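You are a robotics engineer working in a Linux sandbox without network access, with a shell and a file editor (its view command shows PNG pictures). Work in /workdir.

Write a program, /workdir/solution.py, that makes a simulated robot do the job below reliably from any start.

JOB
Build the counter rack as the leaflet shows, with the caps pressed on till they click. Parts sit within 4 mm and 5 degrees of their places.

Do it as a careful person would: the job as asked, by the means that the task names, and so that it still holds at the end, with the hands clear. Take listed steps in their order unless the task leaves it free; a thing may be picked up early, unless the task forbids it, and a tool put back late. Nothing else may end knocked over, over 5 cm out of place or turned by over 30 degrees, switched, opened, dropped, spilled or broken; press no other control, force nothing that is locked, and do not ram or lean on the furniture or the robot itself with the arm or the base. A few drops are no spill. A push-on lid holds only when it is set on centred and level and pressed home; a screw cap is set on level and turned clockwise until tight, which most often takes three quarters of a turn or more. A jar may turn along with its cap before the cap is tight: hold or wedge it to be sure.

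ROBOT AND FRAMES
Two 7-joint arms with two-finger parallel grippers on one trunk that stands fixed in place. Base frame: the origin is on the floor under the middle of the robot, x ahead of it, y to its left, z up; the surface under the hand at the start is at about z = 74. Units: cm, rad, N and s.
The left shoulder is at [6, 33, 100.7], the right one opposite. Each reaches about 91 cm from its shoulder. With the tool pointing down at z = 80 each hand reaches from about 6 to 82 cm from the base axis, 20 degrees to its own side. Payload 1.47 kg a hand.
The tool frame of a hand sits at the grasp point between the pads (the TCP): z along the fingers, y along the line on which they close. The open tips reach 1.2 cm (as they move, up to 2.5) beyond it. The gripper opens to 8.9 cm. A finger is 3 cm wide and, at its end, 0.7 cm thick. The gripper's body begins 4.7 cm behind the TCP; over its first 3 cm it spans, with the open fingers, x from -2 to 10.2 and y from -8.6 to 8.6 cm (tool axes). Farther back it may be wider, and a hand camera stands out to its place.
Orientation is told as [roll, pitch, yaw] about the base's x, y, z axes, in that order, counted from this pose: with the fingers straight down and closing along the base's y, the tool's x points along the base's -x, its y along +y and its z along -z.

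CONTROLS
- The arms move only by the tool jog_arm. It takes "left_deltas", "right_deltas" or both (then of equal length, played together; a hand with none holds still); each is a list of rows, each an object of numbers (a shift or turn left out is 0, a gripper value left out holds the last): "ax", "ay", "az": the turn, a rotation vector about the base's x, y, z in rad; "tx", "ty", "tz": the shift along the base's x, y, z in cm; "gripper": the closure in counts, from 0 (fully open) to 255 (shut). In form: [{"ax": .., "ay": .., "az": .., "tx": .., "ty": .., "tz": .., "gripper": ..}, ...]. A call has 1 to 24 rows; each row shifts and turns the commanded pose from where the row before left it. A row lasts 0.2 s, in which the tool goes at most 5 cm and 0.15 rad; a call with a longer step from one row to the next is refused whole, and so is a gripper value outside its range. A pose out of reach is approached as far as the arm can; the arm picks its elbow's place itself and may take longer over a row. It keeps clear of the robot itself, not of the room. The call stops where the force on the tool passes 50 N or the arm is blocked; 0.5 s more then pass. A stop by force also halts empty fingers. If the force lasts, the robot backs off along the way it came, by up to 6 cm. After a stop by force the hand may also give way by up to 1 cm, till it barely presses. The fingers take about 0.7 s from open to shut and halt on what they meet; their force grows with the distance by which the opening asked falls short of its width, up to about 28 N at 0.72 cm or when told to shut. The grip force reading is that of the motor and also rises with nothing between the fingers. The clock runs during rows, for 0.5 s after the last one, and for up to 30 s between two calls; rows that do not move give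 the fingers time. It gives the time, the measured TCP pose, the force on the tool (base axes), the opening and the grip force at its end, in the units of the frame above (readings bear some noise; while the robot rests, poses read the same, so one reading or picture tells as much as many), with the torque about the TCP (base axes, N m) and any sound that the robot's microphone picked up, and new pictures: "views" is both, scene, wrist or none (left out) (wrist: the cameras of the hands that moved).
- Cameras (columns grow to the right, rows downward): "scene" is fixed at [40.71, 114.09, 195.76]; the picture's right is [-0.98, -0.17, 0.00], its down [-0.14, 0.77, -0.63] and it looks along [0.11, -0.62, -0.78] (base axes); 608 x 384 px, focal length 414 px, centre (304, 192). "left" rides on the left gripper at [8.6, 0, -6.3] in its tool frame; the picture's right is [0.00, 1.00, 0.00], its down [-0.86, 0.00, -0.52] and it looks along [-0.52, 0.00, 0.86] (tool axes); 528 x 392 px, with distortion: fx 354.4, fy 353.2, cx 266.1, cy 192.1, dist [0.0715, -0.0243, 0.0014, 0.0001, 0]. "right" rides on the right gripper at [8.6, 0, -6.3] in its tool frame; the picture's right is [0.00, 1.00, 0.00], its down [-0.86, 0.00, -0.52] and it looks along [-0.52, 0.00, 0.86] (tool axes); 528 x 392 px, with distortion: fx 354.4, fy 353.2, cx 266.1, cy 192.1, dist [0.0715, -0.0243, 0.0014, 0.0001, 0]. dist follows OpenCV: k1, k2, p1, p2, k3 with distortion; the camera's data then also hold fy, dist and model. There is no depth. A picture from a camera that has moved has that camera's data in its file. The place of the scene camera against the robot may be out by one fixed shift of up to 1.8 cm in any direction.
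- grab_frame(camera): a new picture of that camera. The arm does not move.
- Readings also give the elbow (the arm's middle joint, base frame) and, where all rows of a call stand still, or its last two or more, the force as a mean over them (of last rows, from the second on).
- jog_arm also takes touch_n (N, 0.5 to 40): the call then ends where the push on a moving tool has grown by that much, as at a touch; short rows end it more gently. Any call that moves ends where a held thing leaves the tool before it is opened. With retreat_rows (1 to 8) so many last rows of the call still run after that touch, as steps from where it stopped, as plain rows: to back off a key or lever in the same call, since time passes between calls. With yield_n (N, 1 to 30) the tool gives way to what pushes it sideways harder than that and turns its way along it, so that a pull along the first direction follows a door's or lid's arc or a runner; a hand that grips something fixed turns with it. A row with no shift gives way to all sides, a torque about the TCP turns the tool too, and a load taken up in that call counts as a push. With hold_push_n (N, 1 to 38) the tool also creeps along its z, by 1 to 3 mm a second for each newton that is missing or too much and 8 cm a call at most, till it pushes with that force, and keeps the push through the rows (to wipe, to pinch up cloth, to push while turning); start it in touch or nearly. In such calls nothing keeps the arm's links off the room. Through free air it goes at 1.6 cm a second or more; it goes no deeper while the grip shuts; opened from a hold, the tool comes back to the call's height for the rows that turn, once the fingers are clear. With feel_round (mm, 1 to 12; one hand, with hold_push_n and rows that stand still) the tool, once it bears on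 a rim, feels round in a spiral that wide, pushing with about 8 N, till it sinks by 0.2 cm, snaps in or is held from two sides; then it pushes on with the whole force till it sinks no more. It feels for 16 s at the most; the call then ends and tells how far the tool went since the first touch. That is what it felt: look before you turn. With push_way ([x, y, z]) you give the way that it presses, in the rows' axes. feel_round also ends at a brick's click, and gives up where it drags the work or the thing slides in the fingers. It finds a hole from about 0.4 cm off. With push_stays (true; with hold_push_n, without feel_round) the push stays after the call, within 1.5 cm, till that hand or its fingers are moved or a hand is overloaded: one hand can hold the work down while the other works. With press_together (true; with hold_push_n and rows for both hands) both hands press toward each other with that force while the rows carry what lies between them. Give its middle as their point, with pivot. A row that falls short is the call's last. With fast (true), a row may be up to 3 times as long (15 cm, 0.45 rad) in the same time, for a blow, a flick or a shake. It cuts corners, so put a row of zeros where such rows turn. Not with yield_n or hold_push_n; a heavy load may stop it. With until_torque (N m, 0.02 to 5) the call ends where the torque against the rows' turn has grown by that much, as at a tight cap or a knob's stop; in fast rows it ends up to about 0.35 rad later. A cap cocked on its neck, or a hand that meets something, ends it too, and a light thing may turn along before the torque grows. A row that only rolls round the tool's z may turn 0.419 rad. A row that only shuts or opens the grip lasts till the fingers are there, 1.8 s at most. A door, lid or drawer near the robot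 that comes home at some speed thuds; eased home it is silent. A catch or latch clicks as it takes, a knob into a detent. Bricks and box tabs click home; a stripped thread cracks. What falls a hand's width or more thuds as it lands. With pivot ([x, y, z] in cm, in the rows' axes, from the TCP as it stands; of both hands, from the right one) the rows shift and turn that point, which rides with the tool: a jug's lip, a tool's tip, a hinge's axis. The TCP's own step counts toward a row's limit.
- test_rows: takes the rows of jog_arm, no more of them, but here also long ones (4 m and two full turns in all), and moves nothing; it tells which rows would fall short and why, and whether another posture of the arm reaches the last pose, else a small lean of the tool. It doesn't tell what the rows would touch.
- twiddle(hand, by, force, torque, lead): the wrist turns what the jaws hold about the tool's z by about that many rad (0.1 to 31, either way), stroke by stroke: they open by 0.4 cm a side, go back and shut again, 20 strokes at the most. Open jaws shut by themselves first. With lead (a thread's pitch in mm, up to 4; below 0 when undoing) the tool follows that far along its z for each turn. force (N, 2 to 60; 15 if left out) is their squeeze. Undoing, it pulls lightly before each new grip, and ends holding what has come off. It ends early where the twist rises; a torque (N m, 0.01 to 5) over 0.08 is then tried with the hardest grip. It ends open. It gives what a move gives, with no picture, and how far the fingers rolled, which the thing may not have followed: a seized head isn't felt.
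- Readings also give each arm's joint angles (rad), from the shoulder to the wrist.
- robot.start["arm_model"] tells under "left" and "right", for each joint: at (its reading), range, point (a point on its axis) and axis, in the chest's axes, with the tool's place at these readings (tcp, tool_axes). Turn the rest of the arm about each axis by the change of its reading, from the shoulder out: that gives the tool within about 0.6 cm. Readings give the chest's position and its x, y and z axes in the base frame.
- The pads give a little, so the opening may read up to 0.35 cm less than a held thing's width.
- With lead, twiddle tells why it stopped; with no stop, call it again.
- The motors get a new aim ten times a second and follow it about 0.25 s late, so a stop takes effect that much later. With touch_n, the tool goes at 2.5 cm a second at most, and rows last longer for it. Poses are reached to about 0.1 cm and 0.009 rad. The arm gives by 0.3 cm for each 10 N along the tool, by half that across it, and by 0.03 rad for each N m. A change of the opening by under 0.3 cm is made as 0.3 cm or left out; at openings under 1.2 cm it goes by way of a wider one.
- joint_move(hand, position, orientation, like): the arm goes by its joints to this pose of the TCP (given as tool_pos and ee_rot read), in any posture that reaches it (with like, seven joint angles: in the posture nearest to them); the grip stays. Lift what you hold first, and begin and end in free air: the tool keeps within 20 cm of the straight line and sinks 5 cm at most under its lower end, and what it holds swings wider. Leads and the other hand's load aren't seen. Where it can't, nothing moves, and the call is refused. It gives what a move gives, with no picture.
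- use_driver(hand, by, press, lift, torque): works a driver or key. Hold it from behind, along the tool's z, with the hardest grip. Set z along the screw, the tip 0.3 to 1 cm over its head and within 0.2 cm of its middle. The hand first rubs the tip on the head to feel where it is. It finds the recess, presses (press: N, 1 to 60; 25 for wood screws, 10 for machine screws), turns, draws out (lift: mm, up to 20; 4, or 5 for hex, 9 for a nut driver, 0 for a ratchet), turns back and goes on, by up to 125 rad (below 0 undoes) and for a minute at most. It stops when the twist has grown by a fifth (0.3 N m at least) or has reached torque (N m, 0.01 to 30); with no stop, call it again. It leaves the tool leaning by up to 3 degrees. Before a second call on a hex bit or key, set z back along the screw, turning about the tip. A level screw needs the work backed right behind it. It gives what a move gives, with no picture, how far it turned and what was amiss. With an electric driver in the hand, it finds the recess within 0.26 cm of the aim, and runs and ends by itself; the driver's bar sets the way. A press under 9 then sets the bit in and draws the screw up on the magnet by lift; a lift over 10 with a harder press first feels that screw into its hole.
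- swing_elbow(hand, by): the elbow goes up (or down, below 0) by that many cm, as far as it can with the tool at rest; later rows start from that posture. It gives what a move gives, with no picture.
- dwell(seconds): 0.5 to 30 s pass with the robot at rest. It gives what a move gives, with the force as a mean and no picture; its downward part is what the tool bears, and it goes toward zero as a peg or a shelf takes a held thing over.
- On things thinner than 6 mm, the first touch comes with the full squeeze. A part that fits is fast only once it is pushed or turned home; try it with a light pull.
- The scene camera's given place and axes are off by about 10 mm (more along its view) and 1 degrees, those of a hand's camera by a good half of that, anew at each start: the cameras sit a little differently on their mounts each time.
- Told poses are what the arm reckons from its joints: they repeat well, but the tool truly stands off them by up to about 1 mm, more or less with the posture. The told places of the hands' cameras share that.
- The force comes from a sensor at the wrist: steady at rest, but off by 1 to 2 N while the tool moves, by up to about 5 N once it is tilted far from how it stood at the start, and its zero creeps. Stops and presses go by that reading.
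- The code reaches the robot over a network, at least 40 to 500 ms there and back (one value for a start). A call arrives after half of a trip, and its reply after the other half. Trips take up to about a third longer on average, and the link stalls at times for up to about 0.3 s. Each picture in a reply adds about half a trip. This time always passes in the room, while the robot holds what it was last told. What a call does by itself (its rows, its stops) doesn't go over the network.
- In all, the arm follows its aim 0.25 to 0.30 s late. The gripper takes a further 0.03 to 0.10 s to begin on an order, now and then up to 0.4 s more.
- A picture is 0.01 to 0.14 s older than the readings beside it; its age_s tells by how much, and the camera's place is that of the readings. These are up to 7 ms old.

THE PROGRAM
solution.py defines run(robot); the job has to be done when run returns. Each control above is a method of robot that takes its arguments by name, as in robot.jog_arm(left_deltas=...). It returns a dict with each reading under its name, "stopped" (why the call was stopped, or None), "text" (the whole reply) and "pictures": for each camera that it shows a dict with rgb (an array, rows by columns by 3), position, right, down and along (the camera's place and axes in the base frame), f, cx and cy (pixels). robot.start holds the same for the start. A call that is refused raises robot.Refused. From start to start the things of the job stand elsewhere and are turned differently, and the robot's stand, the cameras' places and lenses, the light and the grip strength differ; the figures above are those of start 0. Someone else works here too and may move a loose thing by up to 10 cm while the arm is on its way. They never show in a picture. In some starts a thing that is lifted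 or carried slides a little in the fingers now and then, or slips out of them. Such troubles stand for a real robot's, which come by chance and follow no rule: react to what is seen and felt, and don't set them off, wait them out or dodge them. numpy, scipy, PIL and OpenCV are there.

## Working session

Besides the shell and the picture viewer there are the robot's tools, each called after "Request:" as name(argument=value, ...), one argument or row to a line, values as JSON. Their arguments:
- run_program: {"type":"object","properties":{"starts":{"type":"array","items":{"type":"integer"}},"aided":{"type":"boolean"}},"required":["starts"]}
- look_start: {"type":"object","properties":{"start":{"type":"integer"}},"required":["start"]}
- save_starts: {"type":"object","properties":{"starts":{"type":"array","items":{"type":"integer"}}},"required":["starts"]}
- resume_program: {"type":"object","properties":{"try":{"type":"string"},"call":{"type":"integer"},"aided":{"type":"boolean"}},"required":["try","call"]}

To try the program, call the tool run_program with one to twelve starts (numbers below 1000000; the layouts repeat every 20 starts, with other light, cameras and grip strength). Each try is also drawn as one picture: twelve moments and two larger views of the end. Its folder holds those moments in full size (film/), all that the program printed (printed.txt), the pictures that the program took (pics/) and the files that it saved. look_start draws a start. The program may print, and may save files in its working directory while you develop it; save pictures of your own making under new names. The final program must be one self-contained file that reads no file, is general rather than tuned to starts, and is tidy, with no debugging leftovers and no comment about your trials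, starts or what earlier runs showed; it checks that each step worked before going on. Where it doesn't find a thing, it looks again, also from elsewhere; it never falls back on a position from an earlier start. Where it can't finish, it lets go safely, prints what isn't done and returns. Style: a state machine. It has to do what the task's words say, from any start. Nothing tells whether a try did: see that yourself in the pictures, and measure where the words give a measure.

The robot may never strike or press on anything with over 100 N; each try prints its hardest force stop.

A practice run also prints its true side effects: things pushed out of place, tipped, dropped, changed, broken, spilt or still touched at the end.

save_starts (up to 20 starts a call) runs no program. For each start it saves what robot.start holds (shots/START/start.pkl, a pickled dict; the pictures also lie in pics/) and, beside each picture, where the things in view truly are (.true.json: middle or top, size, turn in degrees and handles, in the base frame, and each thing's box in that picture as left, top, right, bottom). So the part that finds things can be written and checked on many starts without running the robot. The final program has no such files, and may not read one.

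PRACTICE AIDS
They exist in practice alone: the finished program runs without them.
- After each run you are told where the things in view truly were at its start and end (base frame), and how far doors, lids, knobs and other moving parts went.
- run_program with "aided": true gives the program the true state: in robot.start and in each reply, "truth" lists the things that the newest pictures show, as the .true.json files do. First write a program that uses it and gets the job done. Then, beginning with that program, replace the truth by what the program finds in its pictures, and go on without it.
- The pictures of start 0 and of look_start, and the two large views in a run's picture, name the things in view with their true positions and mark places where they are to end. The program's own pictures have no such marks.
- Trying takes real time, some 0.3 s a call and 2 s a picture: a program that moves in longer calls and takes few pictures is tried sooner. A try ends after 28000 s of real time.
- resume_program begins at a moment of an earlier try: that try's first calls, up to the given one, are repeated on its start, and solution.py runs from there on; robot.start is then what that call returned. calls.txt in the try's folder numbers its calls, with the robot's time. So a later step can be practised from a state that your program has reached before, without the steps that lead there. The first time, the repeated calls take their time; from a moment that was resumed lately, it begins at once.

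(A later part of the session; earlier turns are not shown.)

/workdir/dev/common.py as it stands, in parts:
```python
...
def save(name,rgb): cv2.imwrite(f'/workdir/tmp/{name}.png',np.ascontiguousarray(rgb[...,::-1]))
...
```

View /workdir/tmp/a.png

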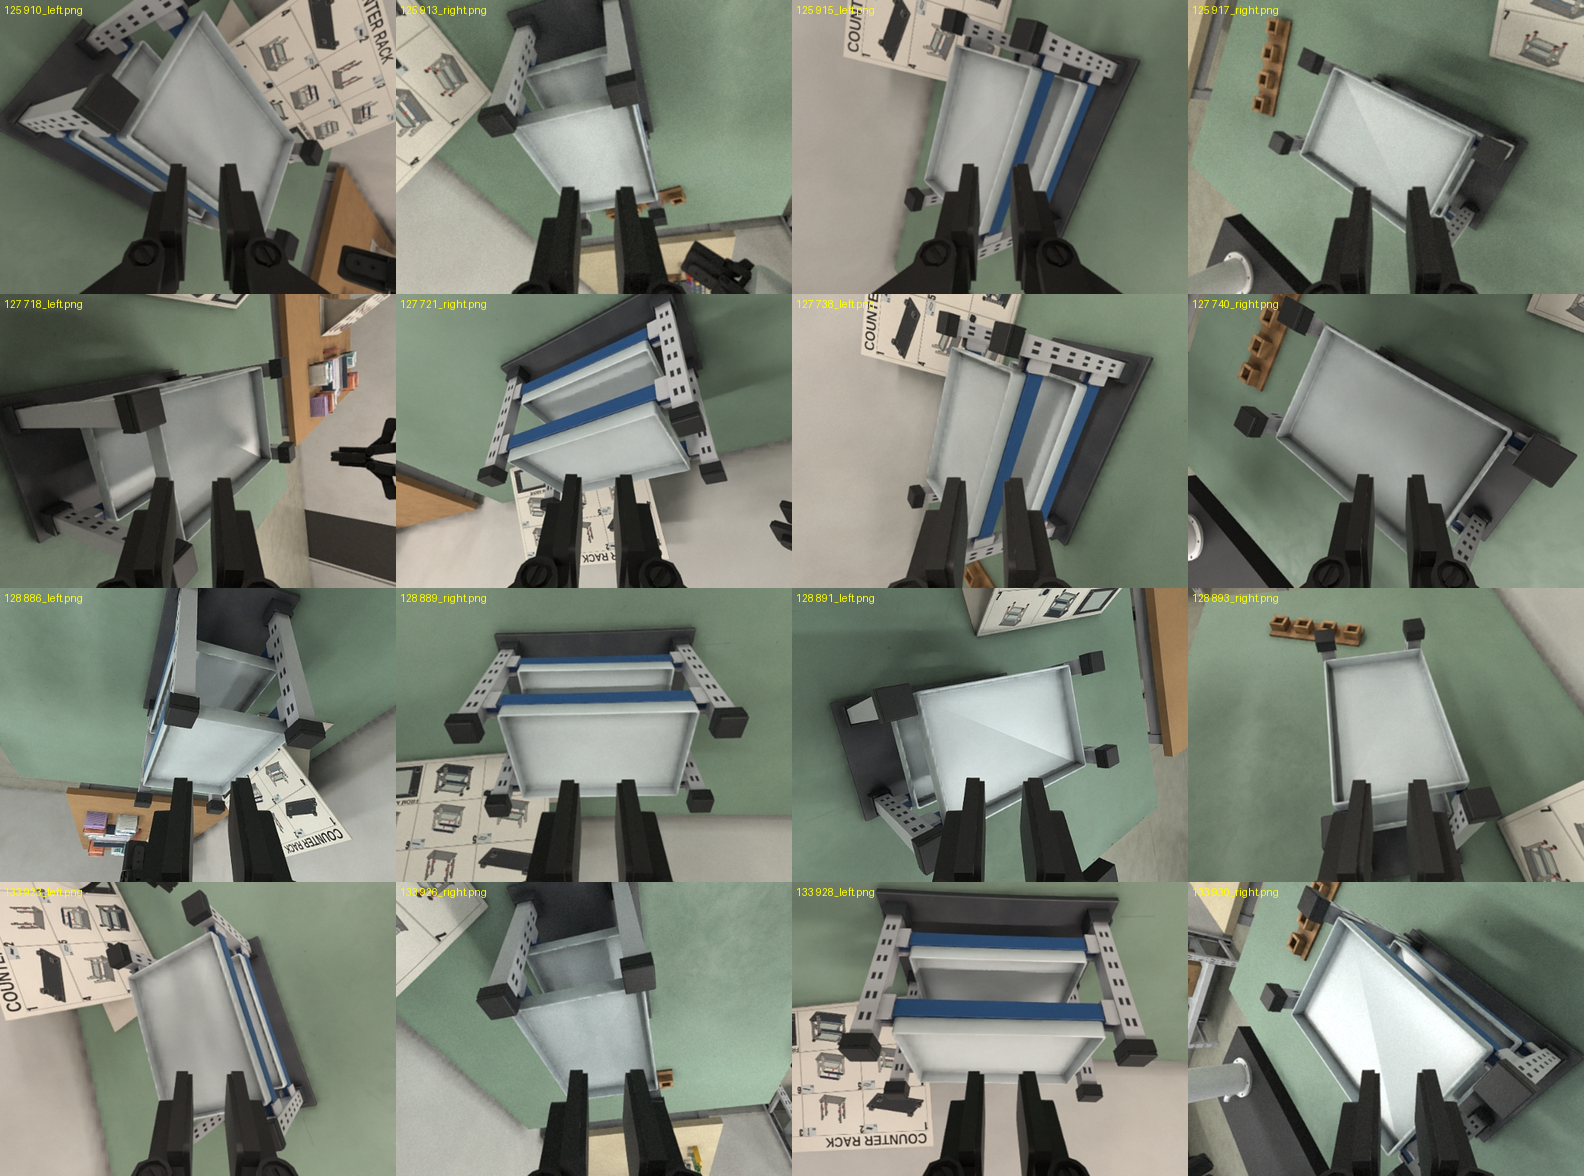

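Request:
run_program(
  starts=[134,135,136,137,138,139,140,141,142,143],
  aided=false,
)

```text
start 134: the program ran to its end; ended at 1942 s after 1115 calls; force stops 0; side effects: none; picture: runs/032_start134/film.png
truly, at the start (base frame, cm): rack beam middle [72.3, -19.3, 75.1], turned 3.0 degrees; rack upright middle [79.6, 32.2, 84.7], turned -22.0 degrees; rack beam middle [63.1, -24.4, 75.1], turned 3.0 degrees; rack upright middle [88.2, 27.9, 84.7], turned -9.0 degrees; rack beam middle [68.0, -28.5, 75.1], turned 0.0 degrees; rack upright middle [63.3, 35.0, 77.1], turned 89.0 degrees; rack beam middle [71.3, -34.4, 75.1], turned -173.0 degrees; rack deck middle [62.7, 27.8, 75.4], turned -1.0 degrees; rack deck middle [70.7, -48.6, 75.4], turned -20.0 degrees; upright cap middle [49.9, 0.0, 74.9], turned -130.0 degrees; upright cap middle [42.7, 7.4, 74.9], turned 85.0 degrees; upright cap middle [36.8, 7.6, 74.9], turned 78.0 degrees; upright cap middle [42.4, -6.0, 74.9], turned 122.0 degrees; rack plinth middle [66.0, 0.0, 75.9], turned -90.0 degrees; upright holder middle [66.0, 43.1, 75.5], turned -91.0 degrees
truly, at the end (base frame, cm): rack upright middle [72.5, 12.8, 85.9], turned -90.0 degrees; rack beam middle [59.5, 0.0, 91.8], turned 90.0 degrees; rack upright middle [59.5, 12.7, 85.9], turned -90.0 degrees; rack beam middle [72.5, 0.0, 81.3], turned -90.0 degrees; rack upright middle [59.5, -12.8, 85.9], turned 90.0 degrees; rack beam middle [59.5, -0.1, 81.3], turned 90.0 degrees; rack upright middle [72.6, -12.7, 86.0], turned 90.0 degrees; rack beam middle [72.6, 0.0, 91.8], turned -90.0 degrees; rack deck middle [66.2, -0.2, 93.5], turned 90.0 degrees; rack deck middle [66.0, 0.0, 83.0], turned 90.0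 degrees; upright cap middle [72.5, 13.5, 96.3], turned 179.0 degrees; upright cap middle [59.5, 13.4, 96.3], turned 90.0 degrees; upright cap middle [59.5, -13.5, 96.3], turned 1.0 degrees; upright cap middle [72.6, -13.3, 96.3], turned 0.0 degrees; upright holder middle [66.0, 43.1, 75.5], turned -91.0 degrees
The far left upright is in.
The far right upright is in.
The near left upright is in.
INSERT: the upright slipped out of the fingers
The near right upright is in.
PICK: the beam slipped out of the fingers
PICK: the beam slipped out of the fingers
The lower far beam is in.
The lower near beam is in.
INSERT: the deck has slid in the fingers
The lower deck is in.
The upper far beam is in.
The upper near beam is in.
PICK: the deck slipped out of the fingers
The upper deck is in.
The cap of the far left upright is in.
The cap of the far left upright has clicked.
The cap of the far right upright is in.
The cap of the far right upright has clicked.
The cap of the near left upright is in.
The cap of the near left upright has clicked.
PICK: the cap slipped out of the fingers
The cap of the near right upright is in.
The cap of the near right upright has clicked.
INSPECT: the beam is not to be seen in the rack
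The rack is built.

start 135: the program ran to its end; ended at 1336 s after 861 calls; force stops 0; side effects: none; picture: runs/032_start135/film.png
truly, at the start (base frame, cm): rack upright middle [38.2, 12.4, 84.7], turned 66.0 degrees; rack beam middle [54.8, -20.2, 75.1], turned -170.0 degrees; rack upright middle [78.2, 27.1, 75.0], turned 4.0 degrees; rack beam middle [64.0, -25.0, 75.1], turned 0.0 degrees; rack upright middle [55.7, 55.4, 75.7], turned 92.0 degrees; rack beam middle [57.5, -29.2, 75.1], turned -172.0 degrees; rack upright middle [70.5, 51.4, 84.7], turned -80.0 degrees; rack beam middle [56.8, -34.8, 75.1], turned 0.0 degrees; rack deck middle [64.0, 25.1, 75.4], turned 2.0 degrees; rack deck middle [66.6, -52.0, 75.4], turned -171.0 degrees; upright cap middle [48.8, -5.8, 74.9], turned -157.0 degrees; upright cap middle [38.0, -10.6, 74.9], turned 177.0 degrees; upright cap middle [42.6, 0.1, 74.9], turned 111.0 degrees; upright cap middle [48.8, 8.1, 74.9], turned 55.0 degrees; rack plinth middle [66.0, 0.0, 75.9], turned -90.0 degrees; upright holder middle [66.7, 40.8, 75.5], turned -83.0 degrees
truly, at the end (base frame, cm): rack upright middle [72.5, 12.8, 85.9], turned -90.0 degrees; rack beam middle [72.6, 0.0, 81.3], turned -90.0 degrees; rack upright middle [59.5, -12.7, 85.9], turned 90.0 degrees; rack beam middle [59.5, 0.0, 91.8], turned 90.0 degrees; rack beam middle [72.6, 0.0, 91.8], turned -90.0 degrees; rack upright middle [72.6, -12.7, 85.9], turned 90.0 degrees; rack beam middle [59.5, 0.0, 81.3], turned -90.0 degrees; rack deck middle [66.1, -0.1, 93.5], turned 90.0 degrees; rack deck middle [66.1, 0.0, 83.0], turned -90.0 degrees; upright cap middle [59.4, -13.4, 96.3], turned -180.0 degrees; upright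 cap middle [72.6, -13.4, 96.3], turned 89.0 degrees; upright cap middle [59.5, 13.4, 96.4], turned 91.0 degrees; upright cap middle [72.5, 13.4, 96.3], turned 0.0 degrees
The far left upright is in.
The far right upright is in.
The near left upright is in.
The near right upright is in.
INSERT: the upright is no longer where it was
The lower far beam is in.
The lower near beam is in.
The lower deck is in.
The upper far beam is in.
The upper near beam is in.
The upper deck is in.
The cap of the far left upright is in.
The cap of the far left upright has clicked.
The cap of the far right upright is in.
The cap of the far right upright has clicked.
The cap of the near left upright is in.
The cap of the near left upright has clicked.
The cap of the near right upright is in.
The cap of the near right upright has clicked.
The rack is built.

start 136: the program ran to its end; ended at 1479 s after 862 calls; force stops 0; side effects: none; picture: runs/032_start136/film.png
truly, at the start (base frame, cm): rack upright middle [86.8, 52.4, 84.7], turned 17.0 degrees; rack beam middle [65.4, -19.9, 75.1], turned 1.0 degrees; rack upright middle [68.7, 50.3, 84.7], turned 159.0 degrees; rack beam middle [70.6, -26.8, 75.1], turned 168.0 degrees; rack upright middle [33.2, 15.2, 84.7], turned -45.0 degrees; rack beam middle [39.2, -27.8, 75.1], turned 119.0 degrees; rack upright middle [58.0, 50.3, 84.7], turned -158.0 degrees; rack beam middle [65.7, -34.4, 75.1], turned -1.0 degrees; rack deck middle [64.9, 27.3, 75.4], turned 9.0 degrees; rack deck middle [66.7, -49.6, 75.4], turned 81.0 degrees; upright cap middle [82.8, -1.8, 74.9], turned 134.0 degrees; upright cap middle [49.3, 24.8, 74.9], turned -9.0 degrees; upright cap middle [49.1, -0.8, 74.9], turned 104.0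 degrees; upright cap middle [47.2, 11.1, 74.9], turned 70.0 degrees; rack plinth middle [66.0, 0.0, 75.9], turned -90.0 degrees; upright holder middle [65.5, 43.0, 75.5], turned -90.0 degrees
truly, at the end (base frame, cm): rack upright middle [59.5, -12.8, 85.9], turned 90.0 degrees; rack beam middle [59.5, -0.1, 91.8], turned 90.0 degrees; rack upright middle [72.5, -12.7, 85.9], turned 90.0 degrees; rack beam middle [59.5, 0.0, 81.3], turned 90.0 degrees; rack upright middle [72.5, 12.8, 85.9], turned -90.0 degrees; rack beam middle [72.6, 0.0, 81.3], turned -90.0 degrees; rack upright middle [59.5, 12.7, 85.9], turned -90.0 degrees; rack beam middle [72.5, 0.0, 91.8], turned 90.0 degrees; rack deck middle [66.1, 0.0, 93.5], turned 90.0 degrees; rack deck middle [66.1, 0.0, 83.0], turned 90.0 degrees; upright cap middle [72.5, 13.4, 96.3], turned 90.0 degrees; upright cap middle [59.5, 13.4, 96.3], turned 0.0 degrees; upright cap middle [72.6, -13.4, 96.3], turned 179.0 degrees; upright cap middle [59.5, -13.5, 96.3], turned 90.0 degrees
The far left upright is in.
The far right upright is in.
The near left upright is in.
The near right upright is in.
The lower far beam is in.
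The lower near beam is in.
The lower deck is in.
PICK: the right hand did not get hold of the beam
PICK: the beam is no longer where it was
The upper far beam is in.
PICK: the beam slipped out of the fingers
The upper near beam is in.
The upper deck is in.
The cap of the far left upright is in.
The cap of the far left upright has clicked.
The cap of the far right upright is in.
The cap of the far right upright has clicked.
The cap of the near left upright is in.
The cap of the near left upright has clicked.
The cap of the near right upright is in.
The cap of the near right upright has clicked.
The rack is built.

start 137: the program ran to its end; ended at 1601 s after 939 calls; force stops 0; side effects: none; picture: runs/032_start137/film.png
truly, at the start (base frame, cm): rack upright middle [73.5, 46.2, 84.7], turned 44.0 degrees; rack beam middle [72.0, -24.5, 75.1], turned -2.0 degrees; rack upright middle [46.1, 33.2, 84.7], turned -158.0 degrees; rack beam middle [69.4, -31.5, 75.1], turned -1.0 degrees; rack upright middle [61.2, 54.0, 75.0], turned 2.0 degrees; rack beam middle [64.1, -36.0, 75.1], turned 0.0 degrees; rack upright middle [85.6, 32.9, 84.7], turned 17.0 degrees; rack beam middle [69.4, -41.4, 75.1], turned -9.0 degrees; rack deck middle [71.1, 20.5, 75.4], turned 2.0 degrees; rack deck middle [62.3, -54.6, 75.4], turned -1.0 degrees; upright cap middle [85.3, -9.9, 74.9], turned -178.0 degrees; upright cap middle [58.3, -15.8, 74.9], turned 28.0 degrees; upright cap middle [39.6, 10.3, 74.9], turned 33.0 degrees; upright cap middle [51.1, -26.6, 74.9], turned 12.0 degrees
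truly, at the end (base frame, cm): rack upright middle [77.6, -17.8, 85.9], turned 90.0 degrees; rack beam middle [64.4, -4.9, 91.8], turned 90.0 degrees; rack upright middle [77.5, 7.8, 85.9], turned -90.0 degrees; rack beam middle [77.6, -5.0, 91.8], turned 90.0 degrees; rack upright middle [64.4, -17.7, 86.0], turned 90.0 degrees; rack beam middle [64.5, -5.0, 81.3], turned -90.0 degrees; rack upright middle [64.5, 7.8, 85.9], turned -90.0 degrees; rack beam middle [77.5, -5.0, 81.3], turned 90.0 degrees; rack deck middle [71.0, -4.8, 93.5], turned -90.0 degrees; rack deck middle [71.0, -5.0, 83.0], turned 90.0 degrees; upright cap middle [64.5, 8.5, 96.3], turned 180.0 degrees; upright cap middle [64.3, -18.3, 96.3], turned 0.0 degrees; upright cap middle [77.5, 8.4, 96.3], turned -90.0 degrees; upright cap middle [77.6, -18.4, 96.3], turned -90.0 degrees
PICK: the right hand did not get hold of the cap
PICK: the cap is no longer where it was
The far left upright is in.
The far right upright is in.
INSERT: the upright has slid in the fingers
The near left upright is in.
PICK: the upright slipped out of the fingers
The near right upright is in.
The lower far beam is in.
The lower near beam is in.
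INSERT: the deck has slid in the fingers
The lower deck is in.
The upper far beam is in.
The upper near beam is in.
The upper deck is in.
The cap of the far left upright is in.
The cap of the far left upright has clicked.
The cap of the far right upright is in.
The cap of the far right upright has clicked.
The cap of the near left upright is in.
The cap of the near left upright has clicked.
The cap of the near right upright is in.
The cap of the near right upright has clicked.
The rack is built.

start 138: the program ran to its end; ended at 1488 s after 757 calls; force stops 0; side effects: none; picture: runs/032_start138/film.png
truly, at the start (base frame, cm): rack upright middle [34.6, 40.0, 84.7], turned -49.0 degrees; rack beam middle [48.4, -17.9, 75.1], turned -91.0 degrees; rack upright middle [90.7, 38.0, 84.7], turned -8.0 degrees; rack beam middle [63.6, -25.8, 75.1], turned 3.0 degrees; rack upright middle [54.5, 52.7, 84.7], turned 73.0 degrees; rack beam middle [82.0, -5.6, 75.1], turned 73.0 degrees; rack upright middle [71.9, 53.3, 84.7], turned 179.0 degrees; rack beam middle [65.1, -31.3, 75.1], turned -2.0 degrees; rack deck middle [65.1, 28.8, 75.4], turned -178.0 degrees; rack deck middle [54.9, -52.0, 75.4], turned 67.0 degrees; upright cap middle [50.2, 2.1, 74.9], turned 134.0 degrees; upright cap middle [79.2, 16.0, 74.9], turned 117.0 degrees; upright cap middle [68.2, -21.2, 74.9], turned 22.0 degrees; upright cap middle [53.1, -11.0, 74.9], turned -128.0 degrees
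truly, at the end (base frame, cm): rack upright middle [72.6, -12.8, 85.9], turned 90.0 degrees; rack beam middle [59.5, -0.1, 81.3], turned -90.0 degrees; rack upright middle [59.5, -12.8, 85.9], turned 90.0 degrees; rack beam middle [72.6, 0.0, 91.8], turned 90.0 degrees; rack upright middle [72.5, 12.7, 85.9], turned -90.0 degrees; rack beam middle [72.5, 0.0, 81.3], turned -90.0 degrees; rack upright middle [59.5, 12.7, 85.9], turned -90.0 degrees; rack beam middle [59.5, -0.1, 91.8], turned 90.0 degrees; rack deck middle [66.1, 0.0, 83.0], turned 90.0 degrees; rack deck middle [66.1, 0.0, 93.5], turned 90.0 degrees; upright cap middle [72.5, 13.4, 96.3], turned -179.0 degrees; upright cap middle [59.4, -13.5, 96.3], turned 90.0 degrees; upright cap middle [72.6, -13.4, 96.3], turned 1.0 degrees; upright cap middle [59.5, 13.4, 96.3], turned -90.0 degrees
The far left upright is in.
The far right upright is in.
The near left upright is in.
The near right upright is in.
The lower far beam is in.
The lower near beam is in.
The lower deck is in.
The upper far beam is in.
PICK: the right hand did not get hold of the beam
PICK: the beam is no longer where it was
The upper near beam is in.
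The upper deck is in.
The cap of the far left upright is in.
The cap of the far left upright has clicked.
The cap of the far right upright is in.
The cap of the far right upright has clicked.
The cap of the near left upright is in.
The cap of the near left upright has clicked.
The cap of the near right upright is in.
The cap of the near right upright has clicked.
The rack is built.

start 139: the program ran to its end; ended at 1252 s after 744 calls; force stops 0; side effects: none; picture: runs/032_start139/film.png
truly, at the start (base frame, cm): rack upright middle [70.6, 46.3, 85.5], turned 95.0 degrees; rack beam middle [82.9, -5.3, 75.1], turned -105.0 degrees; rack upright middle [57.2, 46.3, 85.5], turned 40.0 degrees; rack beam middle [44.4, -3.6, 75.1], turned -86.0 degrees; rack upright middle [43.7, 41.4, 84.7], turned -157.0 degrees; rack beam middle [70.6, -24.2, 75.1], turned 175.0 degrees; rack upright middle [82.6, 52.2, 84.7], turned 106.0 degrees; rack beam middle [66.0, -31.8, 75.1], turned 5.0 degrees; rack deck middle [69.2, 30.9, 75.4], turned 177.0 degrees; rack deck middle [73.2, -48.2, 75.4], turned 47.0 degrees; upright cap middle [50.5, 20.3, 74.9], turned -82.0 degrees; upright cap middle [80.1, 17.4, 74.9], turned -80.0 degrees; upright cap middle [37.3, -21.9, 74.9], turned -172.0 degrees; upright cap middle [52.3, 2.0, 74.9], turned 148.0 degrees; upright holder middle [64.2, 48.1, 75.5], turned -93.0 degrees; rack plinth middle [66.0, 5.0, 75.9], turned -90.0 degrees
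truly, at the end (base frame, cm): rack upright middle [59.5, 17.7, 85.9], turned -90.0 degrees; rack beam middle [59.5, 5.0, 91.8], turned -90.0 degrees; rack upright middle [72.5, 17.8, 85.9], turned -90.0 degrees; rack beam middle [72.6, 5.0, 81.3], turned -90.0 degrees; rack upright middle [72.5, -7.7, 85.9], turned 90.0 degrees; rack beam middle [72.6, 5.0, 91.8], turned -90.0 degrees; rack upright middle [59.5, -7.8, 85.9], turned 90.0 degrees; rack beam middle [59.5, 5.0, 81.3], turned 90.0 degrees; rack deck middle [66.1, 5.0, 93.5], turned -90.0 degrees; rack deck middle [66.1, 5.0, 83.0], turned 90.0 degrees; upright cap middle [59.5, 18.4, 96.3], turned 180.0 degrees; upright cap middle [72.5, 18.4, 96.3], turned -90.0 degrees; upright cap middle [72.5, -8.4, 96.3], turned -1.0 degrees; upright cap middle [59.5, -8.5, 96.3], turned 90.0 degrees; upright holder middle [64.2, 48.1, 75.5], turned -93.0 degrees
The far left upright is in.
The far right upright is in.
The near left upright is in.
The near right upright is in.
The lower far beam is in.
The lower near beam is in.
The lower deck is in.
The upper far beam is in.
The upper near beam is in.
The upper deck is in.
The cap of the far left upright is in.
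The cap of the far left upright has clicked.
The cap of the far right upright is in.
The cap of the far right upright has clicked.
INSERT: the cap has slid in the fingers
INSERT: the cap has slid in the fingers
The cap of the near left upright is in.
The cap of the near left upright has clicked.
The cap of the near right upright is in.
The cap of the near right upright has clicked.
The rack is built.

start 140: the program ran to its end; ended at 1429 s after 759 calls; force stops 0; side effects: none; picture: runs/032_start140/film.png
truly, at the start (base frame, cm): rack upright middle [61.4, 42.8, 84.7], turned 154.0 degrees; rack beam middle [66.7, -15.3, 75.1], turned -3.0 degrees; rack upright middle [41.8, 12.4, 84.7], turned -64.0 degrees; rack beam middle [67.8, -20.8, 75.1], turned 1.0 degrees; rack upright middle [63.7, 67.8, 75.7], turned 78.0 degrees; rack beam middle [69.0, -24.5, 75.1], turned 0.0 degrees; rack upright middle [90.3, 8.5, 84.7], turned -64.0 degrees; rack beam middle [67.7, -28.7, 75.1], turned -174.0 degrees; rack deck middle [69.8, 32.2, 75.4], turned 1.0 degrees; rack deck middle [54.2, -42.1, 75.4], turned -16.0 degrees; upright cap middle [54.7, 0.6, 74.9], turned 67.0 degrees; upright cap middle [44.5, 19.4, 74.9], turned -55.0 degrees; upright cap middle [49.5, -16.8, 74.9], turned 4.0 degrees; upright cap middle [56.7, 14.5, 74.9], turned -92.0 degrees
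truly, at the end (base frame, cm): rack upright middle [77.6, -7.7, 85.9], turned 90.0 degrees; rack upright middle [77.5, 17.8, 85.9], turned -90.0 degrees; rack beam middle [64.5, 5.0, 91.8], turned 90.0 degrees; rack upright middle [64.4, -7.8, 86.0], turned 90.0 degrees; rack upright middle [64.5, 17.8, 85.9], turned -90.0 degrees; rack beam middle [64.5, 5.0, 81.3], turned -90.0 degrees; rack deck middle [71.0, 4.8, 93.5], turned 90.0 degrees; rack deck middle [71.1, 5.1, 83.0], turned 90.0 degrees; upright cap middle [77.6, -8.4, 96.3], turned 0.0 degrees; upright cap middle [77.5, 18.4, 96.3], turned -90.0 degrees; upright cap middle [64.4, -8.4, 96.3], turned 0.0 degrees; upright cap middle [64.5, 18.4, 96.3], turned -90.0 degrees
The far left upright is in.
The far right upright is in.
The near left upright is in.
The near right upright is in.
The lower far beam is in.
The lower near beam is in.
The lower deck is in.
The upper far beam is in.
The upper near beam is in.
INSERT: the deck has slid in the fingers
The upper deck is in.
The cap of the far left upright is in.
The cap of the far left upright has clicked.
The cap of the far right upright is in.
The cap of the far right upright has clicked.
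The cap of the near left upright is in.
The cap of the near left upright has clicked.
The cap of the near right upright is in.
The cap of the near right upright has clicked.
The rack is built.

start 141: the program ran to its end; ended at 3646 s after 1980 calls; force stops 0; side effects: none; picture: runs/032_start141/film.png
truly, at the start (base frame, cm): rack upright middle [74.8, 52.6, 84.7], turned -8.0 degrees; rack beam middle [38.2, -2.7, 75.1], turned -7.0 degrees; rack upright middle [83.5, 16.2, 84.7], turned 126.0 degrees; rack beam middle [70.1, -23.6, 75.1], turned 11.0 degrees; rack upright middle [73.5, 29.2, 77.8], turned -178.0 degrees; rack beam middle [64.3, -29.0, 75.1], turned 0.0 degrees; rack upright middle [65.0, 53.3, 84.7], turned -45.0 degrees; rack beam middle [61.1, -34.4, 75.1], turned -8.0 degrees; rack deck middle [67.8, 28.3, 75.4], turned 2.0 degrees; rack deck middle [62.8, -50.7, 75.4], turned -154.0 degrees; upright cap middle [48.2, 4.4, 74.9], turned 114.0 degrees; upright cap middle [82.7, 9.8, 74.9], turned -126.0 degrees; upright cap middle [42.9, -27.2, 74.9], turned 75.0 degrees; upright cap middle [51.5, 14.4, 74.9], turned 54.0 degrees
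truly, at the end (base frame, cm): rack upright middle [59.5, 12.8, 85.9], turned -90.0 degrees; rack beam middle [95.1, -3.6, 74.7], turned 25.0 degrees; rack upright middle [72.5, -12.8, 85.9], turned 90.0 degrees; rack beam middle [72.6, 0.0, 91.8], turned 90.0 degrees; rack upright middle [59.5, -12.8, 85.9], turned 89.0 degrees; rack beam middle [72.5, 0.0, 81.3], turned -90.0 degrees; rack upright middle [72.5, 12.7, 85.9], turned -90.0 degrees; rack beam middle [59.6, 0.0, 81.3], turned -90.0 degrees; rack deck middle [67.8, 28.3, 75.4], turned 2.0 degrees; rack deck middle [66.1, 0.0, 83.0], turned -90.0 degrees; upright cap middle [48.2, 4.4, 74.9], turned 114.0 degrees; upright cap middle [48.8, 30.5, 74.9], turned -35.0 degrees; upright cap middle [42.9, -27.2, 74.9], turned 75.0 degrees; upright cap middle [51.5, 14.4, 74.9], turned 54.0 degrees
The far left upright is in.
The far right upright is in.
The near left upright is in.
The near right upright is in.
INSERT: the beam slipped out of the fingers
HAND_OVER: the beam slipped out of the fingers
SURVEY: not yet found: beam
SURVEY: not yet found: beam
INSERT: the beam slipped out of the fingers
SURVEY: not yet found: beam
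SURVEY: not yet found: beam
The lower far beam is in.
PICK: the beam has been shifted
SURVEY: not yet found: beam
The lower near beam is in.
The lower deck is in.
The upper far beam is in.
CHOOSE: the beam is out of reach
CHOOSE: the beam is out of reach
CHOOSE: the beam is out of reach
CHOOSE: the beam is out of reach
CHOOSE: the beam is out of reach
CHOOSE: the beam is out of reach
CHOOSE: the beam is out of reach
CHOOSE: the beam is out of reach
CHOOSE: the beam is out of reach
CHOOSE: the beam is out of reach
CHOOSE: the beam is out of reach
CHOOSE: the beam is out of reach
CHOOSE: the beam is out of reach
CHOOSE: the beam is out of reach
CHOOSE: the beam is out of reach
CHOOSE: the beam is out of reach
CHOOSE: the beam is out of reach
CHOOSE: the beam is out of reach
CHOOSE: the beam is out of reach
CHOOSE: the beam is out of reach
CHOOSE: the beam is out of reach
CHOOSE: the beam is out of reach
CHOOSE: the beam is out of reach
CHOOSE: the beam is out of reach
CHOOSE: the beam is out of reach
CHOOSE: the beam is out of reach
CHOOSE: the beam is out of reach
CHOOSE: the beam is out of reach
CHOOSE: the beam is out of reach
CHOOSE: the beam is out of reach
Not done: upper near beam, upper deck, cap of the far left upright, cap of the far right upright, cap of the near left upright, cap of the near right upright.

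start 142: the program ran to its end; ended at 1545 s after 790 calls; force stops 0; side effects: none; picture: runs/032_start142/film.png
truly, at the start (base frame, cm): rack upright middle [82.3, 33.4, 84.7], turned -22.0 degrees; rack beam middle [66.3, -19.9, 75.1], turned 6.0 degrees; rack upright middle [47.9, 32.3, 84.7], turned -95.0 degrees; rack beam middle [36.1, -11.9, 75.1], turned -85.0 degrees; rack upright middle [79.5, 40.5, 84.7], turned 111.0 degrees; rack beam middle [65.1, -25.4, 75.1], turned -1.0 degrees; rack upright middle [58.0, 35.4, 77.8], turned 164.0 degrees; rack beam middle [55.5, -30.6, 75.1], turned -3.0 degrees; rack deck middle [64.9, 31.3, 75.4], turned -6.0 degrees; rack deck middle [45.7, -48.3, 75.4], turned 44.0 degrees; upright cap middle [42.3, 46.9, 74.9], turned 127.0 degrees; upright cap middle [51.9, 4.3, 74.9], turned -161.0 degrees; upright cap middle [49.2, 14.0, 74.9], turned 159.0 degrees; upright cap middle [85.4, 9.3, 74.9], turned -180.0 degrees; rack plinth middle [66.0, 5.0, 75.9], turned -90.0 degrees
truly, at the end (base frame, cm): rack upright middle [59.5, -7.8, 85.9], turned 90.0 degrees; rack beam middle [72.6, 5.0, 91.8], turned -90.0 degrees; rack upright middle [72.5, 17.7, 85.9], turned -90.0 degrees; rack beam middle [72.6, 5.0, 81.3], turned -90.0 degrees; rack upright middle [72.5, -7.8, 85.9], turned 90.0 degrees; rack beam middle [59.5, 5.0, 91.8], turned 90.0 degrees; rack upright middle [59.5, 17.8, 85.9], turned -90.0 degrees; rack beam middle [59.5, 5.0, 81.3], turned 90.0 degrees; rack deck middle [66.1, 5.0, 93.5], turned 90.0 degrees; rack deck middle [66.0, 5.0, 83.0], turned -90.0 degrees; upright cap middle [59.5, -8.4, 96.3], turned -179.0 degrees; upright cap middle [72.5, 18.4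, 96.3], turned 90.0 degrees; upright cap middle [59.5, 18.4, 96.3], turned 90.0 degrees; upright holder middle [65.9, 49.3, 75.5], turned -87.0 degrees
The far left upright is in.
The far right upright is in.
The near left upright is in.
The near right upright is in.
The lower far beam is in.
The lower near beam is in.
The lower deck is in.
The upper far beam is in.
INSERT: the beam has slid in the fingers
INSERT: the beam has slid in the fingers
The upper near beam is in.
The upper deck is in.
The cap of the far left upright is in.
The cap of the far left upright has clicked.
The cap of the far right upright is in.
The cap of the far right upright has clicked.
The cap of the near left upright is in.
The cap of the near left upright has clicked.
The cap of the near right upright is in.
The cap of the near right upright has clicked.
The rack is built.

start 143: the program ran to its end; ended at 1332 s after 837 calls; force stops 0; side effects: none; picture: runs/032_start143/film.png
truly, at the start (base frame, cm): rack upright middle [56.3, 15.0, 84.7], turned 145.0 degrees; rack beam middle [70.5, -21.2, 75.1], turned 2.0 degrees; rack upright middle [80.7, 50.5, 84.7], turned 31.0 degrees; rack beam middle [69.0, -25.6, 75.1], turned 3.0 degrees; rack upright middle [41.2, 38.0, 84.7], turned -152.0 degrees; rack beam middle [64.7, -30.6, 75.1], turned 2.0 degrees; rack upright middle [56.8, 31.3, 84.7], turned 40.0 degrees; rack beam middle [70.8, -35.8, 75.1], turned -1.0 degrees; rack deck middle [76.4, 26.6, 75.4], turned 6.0 degrees; rack deck middle [65.7, -49.7, 75.4], turned -156.0 degrees; upright cap middle [87.3, 2.3, 74.9], turned -120.0 degrees; upright cap middle [56.3, -0.1, 74.9], turned 175.0 degrees; upright cap middle [55.3, -7.2, 74.9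], turned -9.0 degrees; upright cap middle [51.2, -1.7, 74.9], turned -1.0 degrees
truly, at the end (base frame, cm): rack upright middle [77.5, 12.8, 85.9], turned -90.0 degrees; rack beam middle [64.5, 0.0, 91.8], turned 90.0 degrees; rack upright middle [64.5, -12.8, 85.9], turned 90.0 degrees; rack beam middle [77.6, 0.1, 91.8], turned 90.0 degrees; rack upright middle [77.5, -12.7, 85.9], turned 90.0 degrees; rack beam middle [64.5, 0.0, 81.3], turned 90.0 degrees; rack upright middle [64.5, 12.8, 85.9], turned -90.0 degrees; rack beam middle [77.5, 0.0, 81.3], turned 90.0 degrees; rack deck middle [71.1, -0.1, 93.5], turned 90.0 degrees; rack deck middle [71.0, 0.0, 83.0], turned -90.0 degrees; upright cap middle [64.5, 13.4, 96.3], turned -1.0 degrees; upright cap middle [64.5, -13.4, 96.3], turned 180.0 degrees; upright cap middle [77.6, -13.3, 96.3], turned -91.0 degrees; upright cap middle [77.5, 13.5, 96.3], turned 0.0 degrees
The far left upright is in.
The far right upright is in.
The near left upright is in.
The near right upright is in.
The lower far beam is in.
The lower near beam is in.
The lower deck is in.
The upper far beam is in.
The upper near beam is in.
The upper deck is in.
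The cap of the far left upright is in.
The cap of the far left upright has clicked.
The cap of the far right upright is in.
The cap of the far right upright has clicked.
The cap of the near left upright is in.
The cap of the near left upright has clicked.
The cap of the near right upright is in.
The cap of the near right upright has clicked.
The rack is built.
```

View /workdir/runs/032_start141/film.png

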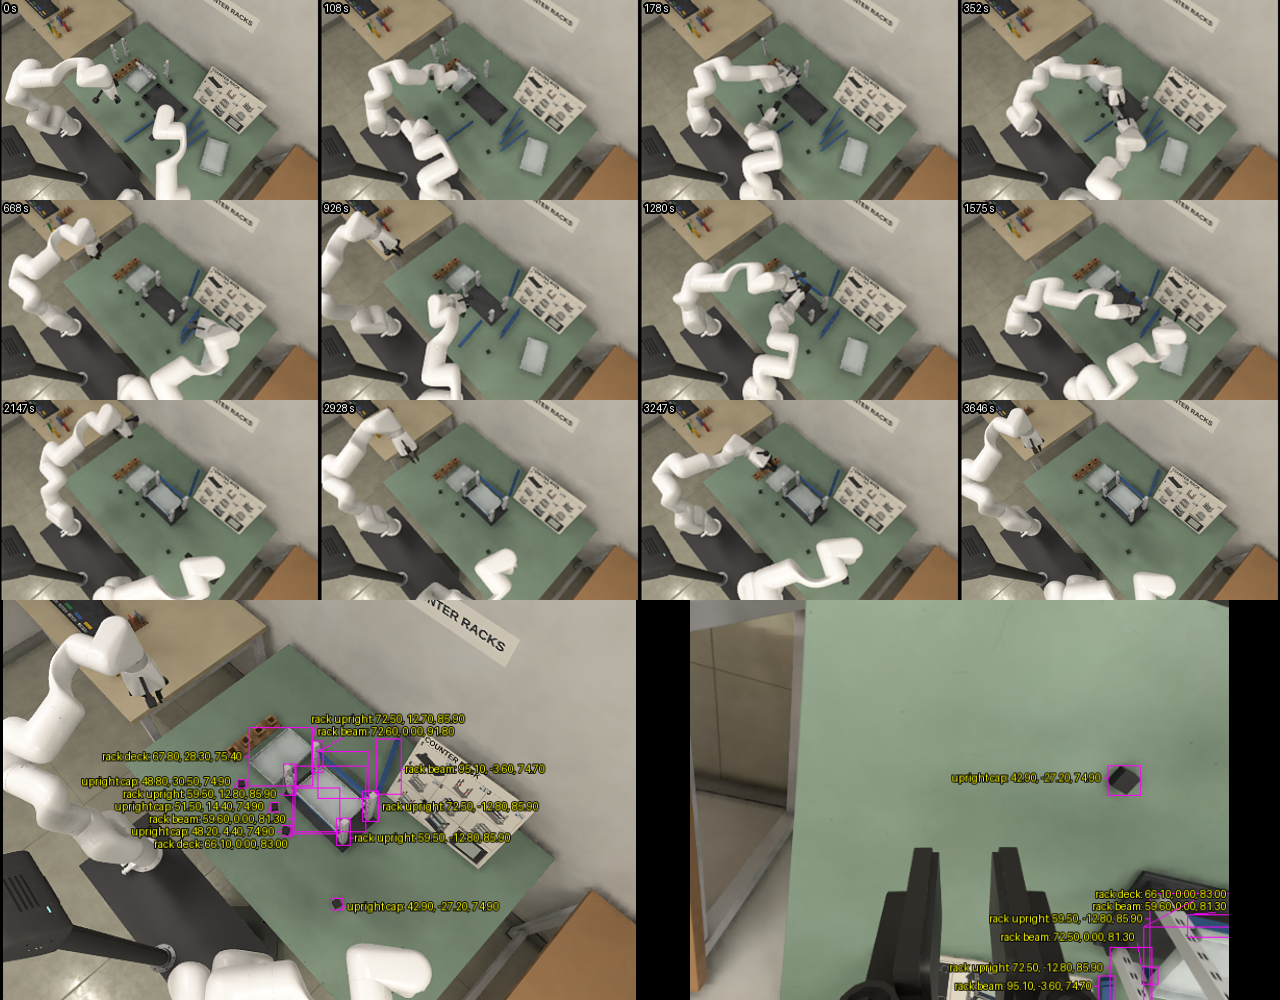

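```bash
cd /workdir && python3 - <<'E'
import glob,os
from PIL import Image, ImageDraw
W,H=396,294
im=Image.new('RGB',(4*W,4*H))
for r,s in enumerate((134,135,140,142)):
    fs=sorted(glob.glob(f'runs/032_start{s}/pics/*.png'),key=lambda f:int(os.path.basename(f).split('_')[0]))[-4:]
    for c,f in enumerate(fs):
        p=Image.open(f).convert('RGB').resize((W,H),Image.LANCZOS)
        ImageDraw.Draw(p).text((4,4),f"{s} {os.path.basename(f)}",fill=(255,255,0))
        im.paste(p,(c*W,r*H))
im.save('tmp/b.png')
E
ls runs/032_start141/pics/*.png | wc -l; head -5 runs/032_start141/calls.txt; cmp solution.py runs/032_start141/solution.py && echo same
```

```text
636
1 1.5 s jog_arm
2 2.9 s joint_move
3 3.2 s grab_frame
4 7.2 s joint_move
5 7.5 s grab_frame
same
```

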